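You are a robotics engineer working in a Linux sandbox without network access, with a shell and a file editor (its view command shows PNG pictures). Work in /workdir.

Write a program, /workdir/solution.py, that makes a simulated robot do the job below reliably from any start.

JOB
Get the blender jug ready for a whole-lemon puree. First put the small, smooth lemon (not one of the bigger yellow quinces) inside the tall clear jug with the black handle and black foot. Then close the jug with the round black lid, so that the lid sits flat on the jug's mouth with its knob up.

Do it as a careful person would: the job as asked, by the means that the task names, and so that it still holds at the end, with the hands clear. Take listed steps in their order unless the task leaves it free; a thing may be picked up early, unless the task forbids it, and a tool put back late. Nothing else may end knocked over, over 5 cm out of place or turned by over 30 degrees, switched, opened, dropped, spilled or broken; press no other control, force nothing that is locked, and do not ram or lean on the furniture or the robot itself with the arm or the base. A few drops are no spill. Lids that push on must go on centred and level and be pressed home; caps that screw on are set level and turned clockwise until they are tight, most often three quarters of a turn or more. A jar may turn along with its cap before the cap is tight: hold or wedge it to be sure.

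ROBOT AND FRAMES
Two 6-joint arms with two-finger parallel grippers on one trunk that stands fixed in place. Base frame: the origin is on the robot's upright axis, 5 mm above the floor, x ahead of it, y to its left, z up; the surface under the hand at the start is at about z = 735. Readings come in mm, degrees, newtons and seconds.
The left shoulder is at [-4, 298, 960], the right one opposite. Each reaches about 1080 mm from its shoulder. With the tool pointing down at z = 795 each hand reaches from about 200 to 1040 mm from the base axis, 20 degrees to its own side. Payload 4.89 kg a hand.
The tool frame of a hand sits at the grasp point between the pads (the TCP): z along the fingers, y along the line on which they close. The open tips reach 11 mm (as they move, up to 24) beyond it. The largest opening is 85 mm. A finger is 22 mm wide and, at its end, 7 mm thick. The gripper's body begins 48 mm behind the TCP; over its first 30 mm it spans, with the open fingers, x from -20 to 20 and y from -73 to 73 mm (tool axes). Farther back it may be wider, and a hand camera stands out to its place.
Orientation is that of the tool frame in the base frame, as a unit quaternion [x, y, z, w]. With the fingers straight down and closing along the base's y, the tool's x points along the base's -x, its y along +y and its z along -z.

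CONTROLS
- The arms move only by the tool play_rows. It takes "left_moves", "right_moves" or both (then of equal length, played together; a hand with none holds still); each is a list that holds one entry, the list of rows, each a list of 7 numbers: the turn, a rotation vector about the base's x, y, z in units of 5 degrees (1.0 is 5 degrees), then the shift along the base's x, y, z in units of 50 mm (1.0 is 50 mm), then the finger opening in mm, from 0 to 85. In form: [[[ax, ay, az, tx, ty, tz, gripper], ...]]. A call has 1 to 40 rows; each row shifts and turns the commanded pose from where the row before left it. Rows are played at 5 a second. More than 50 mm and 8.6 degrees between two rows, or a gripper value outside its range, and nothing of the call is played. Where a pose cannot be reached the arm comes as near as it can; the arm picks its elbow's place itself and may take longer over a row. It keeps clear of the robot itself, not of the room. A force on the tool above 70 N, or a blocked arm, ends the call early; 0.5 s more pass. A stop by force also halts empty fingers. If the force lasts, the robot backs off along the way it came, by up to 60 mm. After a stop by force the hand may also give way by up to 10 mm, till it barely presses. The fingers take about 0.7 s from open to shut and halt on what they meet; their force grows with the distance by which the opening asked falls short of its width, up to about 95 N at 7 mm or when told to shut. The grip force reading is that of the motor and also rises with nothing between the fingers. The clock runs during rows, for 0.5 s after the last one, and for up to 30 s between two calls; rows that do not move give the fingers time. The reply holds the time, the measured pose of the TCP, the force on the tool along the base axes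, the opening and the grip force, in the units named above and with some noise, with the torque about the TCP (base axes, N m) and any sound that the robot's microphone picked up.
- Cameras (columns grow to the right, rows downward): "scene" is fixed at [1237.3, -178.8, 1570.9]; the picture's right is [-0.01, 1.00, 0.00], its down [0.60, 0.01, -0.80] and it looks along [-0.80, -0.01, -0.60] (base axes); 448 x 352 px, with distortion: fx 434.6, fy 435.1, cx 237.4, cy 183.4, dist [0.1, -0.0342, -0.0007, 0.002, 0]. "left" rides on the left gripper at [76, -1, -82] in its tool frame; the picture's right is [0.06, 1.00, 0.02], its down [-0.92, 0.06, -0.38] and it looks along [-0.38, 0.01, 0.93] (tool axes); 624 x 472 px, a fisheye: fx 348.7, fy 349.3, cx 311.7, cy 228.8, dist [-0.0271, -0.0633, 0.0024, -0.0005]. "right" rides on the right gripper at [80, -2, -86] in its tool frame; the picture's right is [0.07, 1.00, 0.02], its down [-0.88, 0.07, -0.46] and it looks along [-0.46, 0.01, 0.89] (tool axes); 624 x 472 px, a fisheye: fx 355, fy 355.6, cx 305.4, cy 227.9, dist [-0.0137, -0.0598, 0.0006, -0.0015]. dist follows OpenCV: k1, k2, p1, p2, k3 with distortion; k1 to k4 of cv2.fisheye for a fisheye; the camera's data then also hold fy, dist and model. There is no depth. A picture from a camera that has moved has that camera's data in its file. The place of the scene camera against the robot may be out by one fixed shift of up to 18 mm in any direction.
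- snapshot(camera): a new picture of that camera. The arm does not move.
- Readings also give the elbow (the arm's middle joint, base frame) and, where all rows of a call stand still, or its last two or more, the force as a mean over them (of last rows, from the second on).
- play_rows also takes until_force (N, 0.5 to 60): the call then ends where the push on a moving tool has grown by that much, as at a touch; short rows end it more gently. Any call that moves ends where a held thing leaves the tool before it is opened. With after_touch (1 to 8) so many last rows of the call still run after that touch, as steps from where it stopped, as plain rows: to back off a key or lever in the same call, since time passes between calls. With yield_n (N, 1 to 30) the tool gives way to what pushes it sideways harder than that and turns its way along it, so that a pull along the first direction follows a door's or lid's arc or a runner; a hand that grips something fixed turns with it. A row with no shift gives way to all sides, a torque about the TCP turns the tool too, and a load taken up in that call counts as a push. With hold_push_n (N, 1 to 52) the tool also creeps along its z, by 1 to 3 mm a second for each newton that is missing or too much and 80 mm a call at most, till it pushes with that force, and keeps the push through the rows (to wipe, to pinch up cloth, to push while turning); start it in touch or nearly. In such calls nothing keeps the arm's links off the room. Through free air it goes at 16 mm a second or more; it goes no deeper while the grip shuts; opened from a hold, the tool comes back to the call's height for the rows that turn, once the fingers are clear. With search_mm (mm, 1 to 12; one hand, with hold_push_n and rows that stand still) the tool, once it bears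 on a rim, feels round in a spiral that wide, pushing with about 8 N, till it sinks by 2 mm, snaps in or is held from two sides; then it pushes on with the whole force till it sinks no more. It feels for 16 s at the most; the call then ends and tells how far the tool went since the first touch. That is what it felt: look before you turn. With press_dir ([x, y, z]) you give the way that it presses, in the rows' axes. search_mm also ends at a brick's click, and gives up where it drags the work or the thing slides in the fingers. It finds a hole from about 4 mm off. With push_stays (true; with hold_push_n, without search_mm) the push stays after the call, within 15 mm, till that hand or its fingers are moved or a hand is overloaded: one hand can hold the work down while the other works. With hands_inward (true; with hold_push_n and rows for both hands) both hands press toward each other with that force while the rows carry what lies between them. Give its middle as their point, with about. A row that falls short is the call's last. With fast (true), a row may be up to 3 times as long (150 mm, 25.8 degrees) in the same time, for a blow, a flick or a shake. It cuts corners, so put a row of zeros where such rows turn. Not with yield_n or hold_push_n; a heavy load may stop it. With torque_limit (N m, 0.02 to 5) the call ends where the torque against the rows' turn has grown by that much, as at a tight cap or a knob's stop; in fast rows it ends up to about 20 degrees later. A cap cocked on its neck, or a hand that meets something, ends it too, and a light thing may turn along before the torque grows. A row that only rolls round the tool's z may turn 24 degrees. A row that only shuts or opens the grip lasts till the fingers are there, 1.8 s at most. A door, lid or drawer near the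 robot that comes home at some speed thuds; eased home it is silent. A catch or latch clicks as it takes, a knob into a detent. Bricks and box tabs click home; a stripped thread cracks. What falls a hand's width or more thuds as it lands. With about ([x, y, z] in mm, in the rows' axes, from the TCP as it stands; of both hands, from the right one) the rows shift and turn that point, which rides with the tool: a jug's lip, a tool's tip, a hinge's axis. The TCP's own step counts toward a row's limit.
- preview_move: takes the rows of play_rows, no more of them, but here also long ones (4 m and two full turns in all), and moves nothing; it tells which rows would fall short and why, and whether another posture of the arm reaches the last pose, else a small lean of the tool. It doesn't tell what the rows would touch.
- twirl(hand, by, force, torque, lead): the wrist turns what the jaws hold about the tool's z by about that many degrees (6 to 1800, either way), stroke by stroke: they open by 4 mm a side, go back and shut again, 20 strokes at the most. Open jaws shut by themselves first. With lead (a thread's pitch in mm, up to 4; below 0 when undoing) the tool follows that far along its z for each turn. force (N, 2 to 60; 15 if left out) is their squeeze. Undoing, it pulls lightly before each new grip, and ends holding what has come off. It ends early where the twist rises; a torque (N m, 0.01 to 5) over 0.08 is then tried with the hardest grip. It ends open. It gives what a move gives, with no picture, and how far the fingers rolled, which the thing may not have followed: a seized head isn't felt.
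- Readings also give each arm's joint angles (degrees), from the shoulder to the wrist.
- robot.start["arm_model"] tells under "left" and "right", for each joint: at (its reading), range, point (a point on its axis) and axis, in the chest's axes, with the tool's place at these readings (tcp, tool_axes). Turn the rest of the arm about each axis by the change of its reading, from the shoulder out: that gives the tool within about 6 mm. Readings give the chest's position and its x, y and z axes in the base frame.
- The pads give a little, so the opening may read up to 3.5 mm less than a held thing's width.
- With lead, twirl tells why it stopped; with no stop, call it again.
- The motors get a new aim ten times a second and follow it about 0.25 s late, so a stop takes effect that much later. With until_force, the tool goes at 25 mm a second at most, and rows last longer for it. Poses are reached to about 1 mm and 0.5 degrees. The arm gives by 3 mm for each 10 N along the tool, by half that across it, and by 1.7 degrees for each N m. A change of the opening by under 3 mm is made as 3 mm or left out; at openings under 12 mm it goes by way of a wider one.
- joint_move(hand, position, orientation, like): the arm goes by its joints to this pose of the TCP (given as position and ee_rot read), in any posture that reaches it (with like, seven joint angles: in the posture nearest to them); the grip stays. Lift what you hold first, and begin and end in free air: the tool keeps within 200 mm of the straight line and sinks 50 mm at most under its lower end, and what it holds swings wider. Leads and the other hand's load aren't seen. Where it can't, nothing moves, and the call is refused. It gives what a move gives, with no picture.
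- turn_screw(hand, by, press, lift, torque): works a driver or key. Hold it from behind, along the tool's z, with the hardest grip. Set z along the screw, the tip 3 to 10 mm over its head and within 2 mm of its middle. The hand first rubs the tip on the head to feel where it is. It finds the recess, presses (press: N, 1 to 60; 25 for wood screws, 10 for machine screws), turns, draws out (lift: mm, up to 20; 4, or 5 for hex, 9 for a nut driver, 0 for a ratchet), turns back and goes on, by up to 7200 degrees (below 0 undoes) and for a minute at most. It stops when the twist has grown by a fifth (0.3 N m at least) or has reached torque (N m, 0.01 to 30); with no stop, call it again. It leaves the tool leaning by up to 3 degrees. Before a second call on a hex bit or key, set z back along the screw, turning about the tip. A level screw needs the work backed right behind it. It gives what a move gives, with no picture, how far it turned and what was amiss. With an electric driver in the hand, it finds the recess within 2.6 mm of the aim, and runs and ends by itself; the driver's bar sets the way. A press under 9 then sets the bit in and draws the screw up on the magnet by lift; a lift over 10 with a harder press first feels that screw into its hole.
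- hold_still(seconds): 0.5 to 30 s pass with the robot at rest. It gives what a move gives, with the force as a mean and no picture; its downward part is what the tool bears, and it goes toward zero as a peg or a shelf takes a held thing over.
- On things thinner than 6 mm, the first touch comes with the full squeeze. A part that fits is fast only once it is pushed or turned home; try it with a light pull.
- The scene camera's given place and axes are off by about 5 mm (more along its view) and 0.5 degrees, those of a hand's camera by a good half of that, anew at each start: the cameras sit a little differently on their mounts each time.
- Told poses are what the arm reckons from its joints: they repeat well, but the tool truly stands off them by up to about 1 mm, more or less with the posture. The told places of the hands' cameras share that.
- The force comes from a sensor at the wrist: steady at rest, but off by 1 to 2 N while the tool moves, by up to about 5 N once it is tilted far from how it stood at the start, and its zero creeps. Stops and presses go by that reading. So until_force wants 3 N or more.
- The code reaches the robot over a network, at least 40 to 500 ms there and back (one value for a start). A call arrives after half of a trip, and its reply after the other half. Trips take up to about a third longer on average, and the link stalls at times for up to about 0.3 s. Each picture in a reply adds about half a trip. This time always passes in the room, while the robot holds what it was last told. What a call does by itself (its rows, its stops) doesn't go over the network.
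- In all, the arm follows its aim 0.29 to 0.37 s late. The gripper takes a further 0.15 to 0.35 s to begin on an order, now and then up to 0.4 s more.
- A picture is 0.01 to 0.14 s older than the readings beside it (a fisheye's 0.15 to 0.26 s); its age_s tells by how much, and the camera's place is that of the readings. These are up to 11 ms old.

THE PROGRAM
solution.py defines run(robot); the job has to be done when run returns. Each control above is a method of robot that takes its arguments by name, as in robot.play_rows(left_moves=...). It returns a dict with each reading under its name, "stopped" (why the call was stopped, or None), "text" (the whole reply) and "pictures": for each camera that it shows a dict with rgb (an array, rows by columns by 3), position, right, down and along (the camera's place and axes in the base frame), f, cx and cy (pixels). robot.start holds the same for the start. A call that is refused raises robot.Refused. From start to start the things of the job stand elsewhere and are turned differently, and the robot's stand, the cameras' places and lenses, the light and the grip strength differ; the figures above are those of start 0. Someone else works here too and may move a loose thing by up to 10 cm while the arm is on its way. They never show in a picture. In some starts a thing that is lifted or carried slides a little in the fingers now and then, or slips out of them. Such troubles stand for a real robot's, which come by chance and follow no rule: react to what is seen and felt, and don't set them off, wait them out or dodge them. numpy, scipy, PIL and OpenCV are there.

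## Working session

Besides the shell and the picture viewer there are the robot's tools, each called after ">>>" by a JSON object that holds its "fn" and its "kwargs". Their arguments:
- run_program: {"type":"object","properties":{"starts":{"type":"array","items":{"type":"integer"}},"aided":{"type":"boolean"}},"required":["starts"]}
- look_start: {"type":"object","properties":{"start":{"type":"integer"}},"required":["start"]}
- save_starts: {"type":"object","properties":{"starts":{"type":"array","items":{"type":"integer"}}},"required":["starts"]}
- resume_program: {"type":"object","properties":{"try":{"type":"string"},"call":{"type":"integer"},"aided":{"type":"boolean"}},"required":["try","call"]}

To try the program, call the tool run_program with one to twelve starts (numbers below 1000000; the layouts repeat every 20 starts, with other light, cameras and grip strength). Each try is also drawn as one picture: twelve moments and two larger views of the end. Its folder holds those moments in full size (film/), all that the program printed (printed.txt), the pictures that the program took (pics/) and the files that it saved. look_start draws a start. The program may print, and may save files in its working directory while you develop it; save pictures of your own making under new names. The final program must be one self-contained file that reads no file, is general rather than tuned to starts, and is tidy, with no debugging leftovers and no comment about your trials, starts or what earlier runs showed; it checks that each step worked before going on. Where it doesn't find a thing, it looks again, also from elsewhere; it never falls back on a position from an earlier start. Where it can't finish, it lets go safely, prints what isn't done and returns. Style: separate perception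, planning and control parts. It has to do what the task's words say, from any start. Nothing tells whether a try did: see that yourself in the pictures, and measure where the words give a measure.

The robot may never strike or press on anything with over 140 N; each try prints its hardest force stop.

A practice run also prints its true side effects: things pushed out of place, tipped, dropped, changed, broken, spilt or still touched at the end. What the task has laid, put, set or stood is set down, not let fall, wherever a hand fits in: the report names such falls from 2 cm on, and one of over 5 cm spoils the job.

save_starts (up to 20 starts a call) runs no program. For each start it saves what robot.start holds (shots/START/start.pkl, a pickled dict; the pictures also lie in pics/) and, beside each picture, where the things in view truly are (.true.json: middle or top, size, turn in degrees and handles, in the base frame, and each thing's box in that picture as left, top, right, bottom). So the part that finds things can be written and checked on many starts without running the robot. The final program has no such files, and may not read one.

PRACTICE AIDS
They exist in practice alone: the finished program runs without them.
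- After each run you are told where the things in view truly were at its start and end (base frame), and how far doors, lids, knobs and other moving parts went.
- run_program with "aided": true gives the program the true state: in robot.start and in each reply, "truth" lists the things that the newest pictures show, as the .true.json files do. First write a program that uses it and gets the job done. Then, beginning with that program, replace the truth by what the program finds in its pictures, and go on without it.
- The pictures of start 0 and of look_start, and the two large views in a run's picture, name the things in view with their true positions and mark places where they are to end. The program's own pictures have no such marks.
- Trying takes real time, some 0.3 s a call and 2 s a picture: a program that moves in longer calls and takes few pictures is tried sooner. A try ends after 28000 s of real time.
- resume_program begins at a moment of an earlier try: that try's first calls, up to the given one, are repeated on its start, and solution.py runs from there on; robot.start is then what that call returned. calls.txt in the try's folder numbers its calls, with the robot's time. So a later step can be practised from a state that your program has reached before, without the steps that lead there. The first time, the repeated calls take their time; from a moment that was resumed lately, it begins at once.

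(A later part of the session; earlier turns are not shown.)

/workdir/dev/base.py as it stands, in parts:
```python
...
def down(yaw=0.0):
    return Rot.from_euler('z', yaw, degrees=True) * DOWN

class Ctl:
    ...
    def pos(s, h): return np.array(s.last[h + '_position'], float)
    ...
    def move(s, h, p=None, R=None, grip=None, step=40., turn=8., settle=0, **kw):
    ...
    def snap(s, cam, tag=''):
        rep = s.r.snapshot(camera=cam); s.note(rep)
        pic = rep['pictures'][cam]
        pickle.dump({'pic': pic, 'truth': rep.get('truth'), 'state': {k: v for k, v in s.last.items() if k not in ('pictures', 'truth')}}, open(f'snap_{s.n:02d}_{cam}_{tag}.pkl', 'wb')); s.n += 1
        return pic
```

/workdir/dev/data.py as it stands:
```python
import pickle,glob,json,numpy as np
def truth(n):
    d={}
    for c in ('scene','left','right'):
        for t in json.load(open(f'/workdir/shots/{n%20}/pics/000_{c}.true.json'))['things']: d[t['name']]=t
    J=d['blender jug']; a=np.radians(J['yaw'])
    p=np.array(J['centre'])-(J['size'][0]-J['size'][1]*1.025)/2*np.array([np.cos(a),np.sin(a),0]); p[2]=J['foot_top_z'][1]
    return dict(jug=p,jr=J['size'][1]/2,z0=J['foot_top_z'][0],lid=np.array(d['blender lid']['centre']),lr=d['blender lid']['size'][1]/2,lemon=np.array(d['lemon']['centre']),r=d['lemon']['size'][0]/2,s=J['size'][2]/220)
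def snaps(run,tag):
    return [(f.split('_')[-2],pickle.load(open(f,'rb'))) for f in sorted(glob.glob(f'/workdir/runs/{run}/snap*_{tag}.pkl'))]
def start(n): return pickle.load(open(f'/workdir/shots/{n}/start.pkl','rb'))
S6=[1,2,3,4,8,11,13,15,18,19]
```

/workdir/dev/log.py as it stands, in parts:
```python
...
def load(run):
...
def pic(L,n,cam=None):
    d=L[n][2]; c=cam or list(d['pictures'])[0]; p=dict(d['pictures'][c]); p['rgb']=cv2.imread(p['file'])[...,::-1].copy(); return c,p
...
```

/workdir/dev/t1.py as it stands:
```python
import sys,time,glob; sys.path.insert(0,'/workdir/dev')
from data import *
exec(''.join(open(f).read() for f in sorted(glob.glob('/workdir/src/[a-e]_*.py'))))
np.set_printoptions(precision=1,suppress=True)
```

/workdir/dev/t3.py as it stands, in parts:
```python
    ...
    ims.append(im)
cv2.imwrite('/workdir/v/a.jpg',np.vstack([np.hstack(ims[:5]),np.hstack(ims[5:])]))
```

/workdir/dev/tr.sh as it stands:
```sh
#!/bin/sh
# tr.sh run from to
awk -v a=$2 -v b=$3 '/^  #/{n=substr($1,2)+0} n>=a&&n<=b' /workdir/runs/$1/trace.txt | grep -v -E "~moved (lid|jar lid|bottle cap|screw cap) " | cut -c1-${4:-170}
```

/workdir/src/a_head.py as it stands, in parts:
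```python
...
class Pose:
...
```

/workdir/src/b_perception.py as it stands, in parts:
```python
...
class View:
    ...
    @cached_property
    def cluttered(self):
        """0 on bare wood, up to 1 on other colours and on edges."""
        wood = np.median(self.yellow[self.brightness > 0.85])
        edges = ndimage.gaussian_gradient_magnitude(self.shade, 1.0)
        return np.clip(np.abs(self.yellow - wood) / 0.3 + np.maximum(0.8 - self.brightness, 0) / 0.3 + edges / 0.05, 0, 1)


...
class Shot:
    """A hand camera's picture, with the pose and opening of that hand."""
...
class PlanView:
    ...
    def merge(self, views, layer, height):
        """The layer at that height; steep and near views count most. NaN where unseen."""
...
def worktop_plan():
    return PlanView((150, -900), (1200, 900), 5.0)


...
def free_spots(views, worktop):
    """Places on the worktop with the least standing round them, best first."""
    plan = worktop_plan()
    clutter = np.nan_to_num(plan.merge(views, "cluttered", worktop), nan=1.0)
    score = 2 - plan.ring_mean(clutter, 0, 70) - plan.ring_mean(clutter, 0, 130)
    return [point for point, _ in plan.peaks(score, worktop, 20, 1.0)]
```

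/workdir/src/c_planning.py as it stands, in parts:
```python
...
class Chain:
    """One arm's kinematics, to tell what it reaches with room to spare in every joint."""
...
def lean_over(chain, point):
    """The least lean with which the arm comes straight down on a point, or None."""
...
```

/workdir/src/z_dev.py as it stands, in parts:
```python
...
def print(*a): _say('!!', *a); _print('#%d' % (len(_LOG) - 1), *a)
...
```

>>> {"fn": "run_program", "kwargs": {"starts": [21,22], "aided": true}}

```text
start 21: the program ran to its end; ended at 341 s after 268 calls; force stops 0; side effects: none; picture: runs/010_start21/film.png
truly, at the start (base frame, mm): lemon middle [983.0, -331.0, 759.0], turned -93.0 degrees; blender jug middle [904.0, 205.0, 834.0], turned 178.0 degrees; blender lid middle [668.0, 297.0, 748.0], turned 174.0 degrees; jar lid middle [672.0, 41.0, 845.0], turned -157.0 degrees; red rose middle [651.0, -208.0, 803.0], turned -93.0 degrees; pink rose middle [672.0, -172.0, 801.0], turned -93.0 degrees; evening primrose flower middle [700.0, -208.0, 798.0], turned -91.0 degrees; pink yarrow sprig middle [649.0, -255.0, 766.0], turned -93.0 degrees; open primrose flower middle [657.0, -354.0, 818.0], turned -93.0 degrees; short yarrow sprig middle [665.0, -197.0, 764.0], turned -93.0 degrees; white yarrow sprig middle [668.0, -273.0, 775.0], turned -91.0 degrees; mixing beaker middle [653.0, -349.0, 817.0], turned -155.0 degrees; mint sprig middle [737.0, -204.0, 768.0], turned -95.0 degrees; soap dispenser pump middle [704.0, 492.0, 882.0], slid to -0.0 (shut 0.0, open 13.0); patterned bowl middle [697.0, -234.0, 755.0], turned -93.0 degrees; marigold sprig middle [693.0, -271.0, 772.0], turned -92.0 degrees
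truly, at the end (base frame, mm): lemon middle [983.0, -331.0, 759.0], turned -93.0 degrees; blender jug middle [904.0, 205.0, 834.0], turned 178.0 degrees; blender lid middle [668.0, 297.0, 748.0], turned 173.0 degrees; soap dispenser middle [714.0, 490.0, 794.0], turned -8.0 degrees; soap dispenser pump middle [704.0, 492.0, 882.0], slid to -0.0 (shut 0.0, open 13.0); jam jar middle [672.0, 41.0, 787.0], turned -157.0 degrees; jar lid middle [672.0, 41.0, 845.0], turned -157.0 degrees; measuring jug middle [1002.0, 410.0, 798.0], turned 104.0 degrees; mortar middle [714.0, 658.0, 771.0], turned -87.0 degrees; pestle middle [902.0, 607.0, 748.0], turned -72.0 degrees; bottle cap middle [662.0, -98.0, 736.0], turned -93.0 degrees; stock bottle middle [1017.0, 558.0, 794.0], turned -49.0 degrees; screw cap middle [1017.0, 558.0, 852.0], turned -49.0 degrees; rose petal middle [751.0, -129.0, 734.0], turned -93.0 degrees
truly, parts that move: soap dispenser pump slides from 0 (shut) to 13 (open) mm: -0 at the start, -0 to -0 on the way, -0 at the end

start 22: the program ran to its end; ended at 350 s after 274 calls; force stops 0; side effects: none; picture: runs/010_start22/film.png
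truly, at the start (base frame, mm): lemon middle [723.0, -491.0, 785.0], turned -94.0 degrees; blender jug middle [528.0, 10.0, 862.0], turned 173.0 degrees; blender lid middle [411.0, 326.0, 774.0], turned -61.0 degrees; body lotion pump bottle pump middle [756.0, 110.0, 957.0], slid to -0.0 (shut 0.0, open 13.0); pink rose middle [406.0, -326.0, 828.0], turned -94.0 degrees
truly, at the end (base frame, mm): lemon middle [723.0, -491.0, 785.0], turned -94.0 degrees; blender jug middle [528.0, 10.0, 862.0], turned 173.0 degrees; blender lid middle [411.0, 326.0, 774.0], turned -60.0 degrees; mortar middle [433.0, 514.0, 799.0], turned -102.0 degrees; pestle middle [648.0, 494.0, 774.0], turned -78.0 degrees; jar lid middle [484.0, 638.0, 801.0], turned -151.0 degrees; lid middle [604.0, 624.0, 829.0], turned -52.0 degrees; lavender oil bottle middle [604.0, 624.0, 794.0], turned -52.0 degrees; measuring jug middle [763.0, 256.0, 828.0], turned 127.0 degrees; stock bottle middle [806.0, 438.0, 823.0], turned -74.0 degrees; body lotion pump bottle middle [766.0, 113.0, 844.0], turned 20.0 degrees; screw cap middle [806.0, 438.0, 884.0], turned -74.0 degrees; open primrose flower middle [390.0, -511.0, 845.0], turned -94.0 degrees; teacup middle [779.0, 545.0, 785.0], turned 28.0 degrees; body lotion pump bottle pump middle [756.0, 110.0, 957.0], slid to -0.0 (shut 0.0, open 13.0); mixing beaker middle [386.0, -506.0, 844.0], turned -156.0 degrees
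truly, parts that move: body lotion pump bottle pump slides from 0 (shut) to 13 (open) mm: -0 at the start, -0 to -0 on the way, -0 at the end; dial turns from 0 (shut) to 355 (open) degrees: 0 at the start, 0 to 0 on the way, 0 at the end
```

```bash
cd /workdir && paste runs/010_start*/out.txt | sed 's/\. / /g; s/  */ /g'
```

```text
-10 12 0 54.1 54.1 rose [ 0 0 79.] hand 79.8 0	-10 12 0 54.7 54.7 rose [ 1 1 80.] hand 80.0 0
-10 12 5 54.1 54.1 rose [ 0 0 80.] hand 80.0 0	-10 12 5 54.7 54.7 rose [ 1 0 79.] hand 79.9 0
-10 12 -3 54.1 54.1 rose [ 0 0 79.] hand 79.9 0	-10 12 -3 54.3 54.3 rose [ 0 0 79.] hand 79.5 0
-10 0 0 54.1 54.1 rose [ 0 0 79.] hand 79.8 0	-10 0 0 54.7 54.7 rose [ 0 0 80.] hand 80.3 0
-10 0 5 54.1 54.1 rose [ 0 0 79.] hand 79.5 0	-10 0 5 54.3 54.3 rose [ 1 0 80.] hand 80.3 0
-10 0 -3 54.1 54.1 rose [ 1 0 80.] hand 80.2 0	-10 0 -3 54.7 54.7 rose [ 0 0 79.] hand 79.5 0
-10 6 0 54.1 LOST rose [-7 -8 0.] hand 79.7 0	-10 6 0 54.3 54.3 rose [ 1 1 80.] hand 80.2 0
-10 6 5 54.1 LOST rose [ 1 -2 0.] hand 79.9 0	-10 6 5 54.3 54.3 rose [ 0 1 80.] hand 80.0 0
-10 6 -3 54.1 LOST rose [-1 -4 0.] hand 30.0 0	-10 6 -3 54.3 54.3 rose [ 0 0 80.] hand 79.7 0
0 12 0 54.1 53.7 rose [ 0 0 80.] hand 79.6 0	0 12 0 55.1 55.1 rose [ 0 0 80.] hand 80.3 0
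0 12 5 52.7 52.7 rose [-1 0 79.] hand 79.8 0	0 12 5 55.1 55.1 rose [ 0 0 80.] hand 80.7 0
0 12 -3 52.7 LOST rose [0 3 0.] hand 80.3 0	0 12 -3 55.1 55.1 rose [ 0 0 80.] hand 80.3 0
0 0 0 52.4 52.4 rose [ 1 0 79.] hand 79.2 0	0 0 0 55.1 55.1 rose [ 0 1 79.] hand 79.8 0
0 0 5 52.4 52.4 rose [ 0 0 79.] hand 79.8 0	0 0 5 55.1 55.1 rose [ 0 0 80.] hand 80.1 0
0 0 -3 52.4 52.4 rose [ 1 0 80.] hand 80.5 0	0 0 -3 55.1 55.1 rose [ 0 0 80.] hand 80.2 0
0 6 0 52.4 52.4 rose [ 1 0 79.] hand 79.9 0	0 6 0 55.1 55.1 rose [ 0 0 80.] hand 80.3 0
0 6 5 52.4 52.4 rose [ 0 0 79.] hand 79.8 0	0 6 5 55.1 55.1 rose [ 0 0 80.] hand 80.4 0
0 6 -3 52.4 LOST rose [4 6 0.] hand 80.2 0	0 6 -3 55.1 55.1 rose [ 0 1 80.] hand 80.2 0
8 12 0 53.7 53.0 rose [ 0 0 80.] hand 80.4 0	8 12 0 54.7 54.7 rose [ 0 0 79.] hand 79.6 0
8 12 5 53.0 53.0 rose [ 0 0 80.] hand 80.2 0	8 12 5 54.7 54.7 rose [ 0 1 79.] hand 80.0 0
8 12 -3 53.0 53.0 rose [ 0 1 79.] hand 79.9 0	8 12 -3 54.7 54.7 rose [ 1 0 79.] hand 79.5 0
8 0 0 53.0 53.0 rose [ 0 0 79.] hand 79.8 0	8 0 0 54.7 54.7 rose [ 0 0 79.] hand 80.1 0
8 0 5 52.4 52.4 rose [-1 0 80.] hand 80.0 0	8 0 5 54.7 54.7 rose [ 0 0 80.] hand 80.8 0
8 0 -3 52.4 52.4 rose [-1 0 79.] hand 79.6 0	8 0 -3 54.7 54.7 rose [ 0 0 79.] hand 80.0 0
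8 6 0 52.4 52.4 rose [ 0 0 80.] hand 79.9 0	8 6 0 54.7 54.7 rose [ 0 0 80.] hand 80.4 0
8 6 5 52.4 52.4 rose [ 0 0 79.] hand 79.4 0	8 6 5 54.7 54.7 rose [-1 0 79.] hand 79.8 0
8 6 -3 52.4 52.4 rose [ 0 0 80.] hand 79.9 0	8 6 -3 54.7 54.7 rose [ 1 0 79.] hand 79.9 0
```

```bash
cd /workdir
cat > dev/e8.py <<'E'

def run(robot):
    c = Ctl(robot); out = []
    LID = lambda: np.array(c.truth['blender lid']['centre'], float)
    def jugaxis():
        J = c.truth['blender jug']; a = np.radians(J['yaw'])
        p = np.array(J['centre']) - (J['size'][0] - J['size'][1]*1.025) / 2 * np.array([np.cos(a), np.sin(a), 0]); p[2] = J['foot_top_z'][1]
        return p
    c.move('right', [380, -480, c.pos('right')[2]])
    lt = c.truth['blender lid']['foot_top_z'][1]; s = c.truth['blender lid']['size'][1] / 155
    c.move('left', LID() + [0, 0, 330], down()); c.move('left', LID() + [0, 0, 70], down(), settle=2, grip=72); c.snap('left')
    at = lambda h: [*LID()[:2], lt + h]
    c.move('left', at(8), settle=2); c.move('left', grip=0, settle=2); c.move('left', at(300), step=20); c.snap('left')
    J = jugaxis(); c.move('left', J + [0, 0, 90]); c.snap('scene')
    for off in ((0, 0), (0, 3), (0, -3), (4, 0), (-4, 0), (0, 5), (0, -5), (6, 0), (-6, 0), (0, 8), (-8, 0)):
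        c.move('left', J + [*off, 60], settle=2); c.move('left', J + [*off, 58], settle=2); t0 = np.array(c.last['left_torque']); c.move('left', J + [*off, 20], until_force=5, step=5); z = c.pos('left')[2] - J[2]
        c.move('left', settle=6, hold_push_n=8); c.snap('left')
        o = ['seat', off, round(z, 1), '| 8N', np.round(c.pos('left') - J, 1), c.last['left_contact_force'], np.round(c.last['left_torque'] - t0, 2), 'tilt', c.truth['blender lid']['tilt']]
        if z > out[0][2] + 3 if out else 0:
            c.move('left', settle=4, hold_push_n=20, search_mm=8); c.snap('left')
            o += ['| search', np.round(c.pos('left') - J, 1), 'tilt', c.truth['blender lid']['tilt'], c.last['stopped'], c.last['text'].split('\n')[0][:100]]
        c.snap('scene'); o += ['jug', np.round(jugaxis() - J), c.last['left_opening']]
        out.append(o); c.move('left', c.pos('left') + [0, 0, 35], step=10, settle=1)
        if c.truth['blender lid']['tilt'] > 0:
            c.move('left', jugaxis() + [0, 0, 62], settle=2); c.move('left', jugaxis() + [0, 0, 30], step=4, settle=2); c.move('left', jugaxis() + [0, 0, 75], step=10, settle=1)
        J = jugaxis()
    c.move('left', J + [0, 0, 58], settle=2); c.move('left', J + [0, 0, 20], until_force=5, step=5); c.move('left', grip=75, settle=1); c.move('left', J + [0, 0, 120])
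    print(' ' * 2500)
    open('out.txt', 'w').write('\n'.join(' '.join(str(x) for x in o) for o in out).replace('np.float64', ''))
E
cat dev/base.py dev/e8.py | sed 's/^        pickle.dump.*$//' > solution.py
```

```text
(no output)
```

>>> {"fn": "run_program", "kwargs": {"starts": [22], "aided": true}}

```text
start 22: the program ran to its end; ended at 138 s after 95 calls; force stops 0; side effects: none; picture: runs/011_start22/film.png
truly, at the start (base frame, mm): lemon middle [723.0, -491.0, 785.0], turned -94.0 degrees; blender jug middle [528.0, 10.0, 862.0], turned 173.0 degrees; blender lid middle [411.0, 326.0, 774.0], turned -61.0 degrees; body lotion pump bottle pump middle [756.0, 110.0, 957.0], slid to -0.0 (shut 0.0, open 13.0); pink rose middle [406.0, -326.0, 828.0], turned -94.0 degrees
truly, at the end (base frame, mm): lemon middle [723.0, -491.0, 785.0], turned -94.0 degrees; blender jug middle [527.0, 12.0, 862.0], turned 170.0 degrees; blender lid middle [554.0, 7.0, 979.0], turned -61.0 degrees; lid safety pin middle [478.0, 21.0, 963.0], slid to 4.0 (shut 0.0, open 5.0); body lotion pump bottle pump middle [756.0, 110.0, 957.0], slid to -0.0 (shut 0.0, open 13.0); body lotion pump bottle middle [766.0, 113.0, 844.0], turned 20.0 degrees; open primrose flower middle [390.0, -511.0, 845.0], turned -94.0 degrees; measuring jug middle [763.0, 256.0, 828.0], turned 127.0 degrees; mixing beaker middle [386.0, -506.0, 844.0], turned -156.0 degrees; peppermint sprig middle [378.0, -503.0, 832.0], turned -94.0 degrees; red rose middle [385.0, -362.0, 831.0], turned -94.0 degrees; rose petal middle [487.0, -282.0, 760.0], turned -94.0 degrees; bottle cap middle [397.0, -250.0, 762.0], turned -94.0 degrees; chopping board middle [618.0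, -287.0, 759.0], turned -87.0 degrees
truly, parts that move: body lotion pump bottle pump slides from 0 (shut) to 13 (open) mm: -0 at the start, -0 to -0 on the way, -0 at the end; lid safety pin slides from 0 (shut) to 5 (open) mm: -0 at the start, -0 to 4 on the way, 4 at the end
```

```bash
cd /workdir && cat runs/011_start*/out.txt | sed 's/\. / /g; s/  */ /g'
```

```text
seat (0, 0) 37.1 | 8N [ 0.1 -0.4 37.1] [-1.0, 0.1, 6.9] [ 0.05 0.01 -0.02] tilt 0 jug [0 0 0.] 55.1
seat (0, 3) 37.1 | 8N [ 0.1 2.9 37.1] [-1.1, 0.6, 7.4] [-0.03 0.02 -0.01] tilt 0 jug [0 0 0.] 55.1
seat (0, -3) 37.2 | 8N [ 0.2 -3.5 37.2] [-0.5, 0.0, 5.5] [0.06 0 0.01] tilt 0 jug [0 0 0.] 55.1
seat (4, 0) 37.2 | 8N [ 3.9 -0.1 37.2] [-0.5, -0.1, 5.2] [0.01 0.01 0.01] tilt 0 jug [0 0 0.] 55.1
seat (-4, 0) 37.1 | 8N [-3.4 -0.6 37.1] [-0.9, -0.2, 7.3] [ 0.11 -0.03 -0.01] tilt 0 jug [0 0 0.] 55.1
seat (0, 5) 37.1 | 8N [ 0.2 4.5 37.1] [0.1, -3.2, 7.3] [-0.09 -0.01 0.03] tilt 0 jug [0 1 0.] 55.1
seat (0, -5) 37.2 | 8N [-0.1 -4.7 37.2] [-0.7, 0.1, 7.6] [ 0.16 0.05 -0.01] tilt 0 jug [ 2 -0 0.] 55.1
seat (6, 0) 37.4 | 8N [ 4.9 0 37.3] [-2.6, -1.8, 6.7] [ 0.16 0.15 -0.01] tilt 0 jug [1 1 0.] 55.1
seat (-6, 0) 37.2 | 8N [-5.4 -0.2 37.2] [1.3, -0.8, 6.5] [ 0.08 -0.05 -0.02] tilt 0 jug [-1 0 0.] 55.1
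seat (0, 8) 50.5 | 8N [-0.1 7.6 49.6] [-0.7, -1.5, 8.0] [0.48 0.11 0.04] tilt 1 | search [ 1.1 3.3 37.1] tilt 0 stopped in row 5 (left hand): it sank and bears again, or is held from two sides; the commanded pose is now the measured one t: 105.1 jug [0 0 0.] 55.1
seat (-8, 0) 49.7 | 8N [-7 0.9 38.1] [1.7, -1.1, 1.3] [ 0.07 -0.06 0.04] tilt 0 | search [-1.7 -2 37 ] tilt 0 None t: 130.4 jug [-4 1 0.] 55.1
```

```bash
cd /workdir
cat > dev/rp.py <<'E'
from t1 import *
import log as lg
class Run:
    def __init__(s, run):
        s.name = run; s.L = lg.load(run); s.n = int(run.split('start')[1]); s.T = truth(s.n); s.R = s.T['lr'] + 1.2; s.z0 = s.T['z0']
        s.snaps = [i for i, l in enumerate(s.L) if l[0] == 'snapshot']; s.trace = open(f'/workdir/runs/{run}/trace.txt').read().split('\n')
        m = [np.array(l.split('[')[1].split(']')[0].split(), float) for l in s.trace if l.startswith('mount_error')]
        s.mount = dict(zip(HANDS, m)); s.start = s.L[0][2]
    def view(s, n, cam=None):
        c, p = lg.pic(s.L, n, cam); st = next(d for _, _, d in s.L[n::-1] if c + '_position' in d)
        tool = Pose(np.array(st[c + '_position']), Rotation.from_quat(st[c + '_ee_rot']))
        v = Shot(p, tool, st[c + '_opening']).view(s.mount[c]); v.tool = tool; v.hand = c; v.opening = st[c + '_opening']; return v
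    def at(s, word):
        """trace call numbers just before lines that start with word"""
        out, n = [], 0
        for l in s.trace:
            if l.startswith('  #'): n = int(l.split()[0][1:])
            elif l.startswith(word): out.append(n)
        return out
    def before(s, n, k): return [s.view(i) for i in [j for j in s.snaps if j <= n][-k:]]
    def survey(s): return [s.view(0, h) for h in HANDS] + [s.view(i) for i in s.snaps if i <= s.at('find_lid')[0]]
    def true(s, name, n):
        for _, _, d in s.L[n::-1]:
            for t in d.get('truth') or []:
                if isinstance(t, dict) and t['name'] == name: return np.array(t['centre'], float)
E
cat > /tmp/q.py <<'E'
import sys; sys.path.insert(0,'/workdir/dev')
from rp import *
r=Run('008_start21'); S=r.survey(); plan=worktop_plan()
cl=np.nan_to_num(plan.merge(S,'cluttered',r.z0),nan=1)
im=cv2.cvtColor((cl*255).astype(np.uint8),cv2.COLOR_GRAY2BGR); im=cv2.resize(im,None,fx=3,fy=3)
ch={h:Chain(r.start,h) for h in HANDS}
for i,p in enumerate(free_spots(S,r.z0)[:25]):
    ok=[lean_over(ch[h],p+40*UP) for h in HANDS]; q=(int((p[1]+900)/5*3),int((p[0]-150)/5*3))
    cv2.circle(im,q,4,(0,255,0) if ok==[0,0] else (0,0,255),-1); cv2.putText(im,f'{i}{ok}'.replace('None','-'),q,0,.45,(0,255,255),1)
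cv2.imwrite('/workdir/v/a.jpg',im[240:])
E
python3 /tmp/q.py; grep -n -A9 free_spots runs/008_start21/trace.txt | cut -c1-130
```

```text
50:free_spots [[860.  400.  724.4], [785.  165.  724.4], [1055.    20.   724.4], [1060.  -110.   724.4]]
51-     ~moved bottle cap [-392.  159.    0.] 0
52-  #32 r [615.6 -44.9 851. ] F [-0.6, -1.1, -0.8] o 53 57.1 23.5   
53-     ~moved bottle cap [  8. -26.   0.] 0
54-  #33 r [655.6 -79.6 763.8] F [-0.8, -1.4, 0.3] o 53 57.1 24.4 {'until_force': 4} stopped in row 22 (right hand): the force on 
55-     ~moved bottle cap [  2. -13.   0.] 0
56-  #34 r [655.5 -79.4 763.8] F [-0.6, -0.7, 0.1] o 77 77.2 0.0   
57-  #35 r [615.3 -45.4 850. ] F [-1.0, -1.7, -0.5] o 77 77.2 0.0   
58-  #36 r [615.4 -45.5 850.8] F [-1.5, -0.8, -0.3] o 85 85.3 0.0   
59-  #37 r [ 380.3 -479.4 1109.3] F [-0.1, -0.2, -0.1] o 85 85.3 0.0   
```

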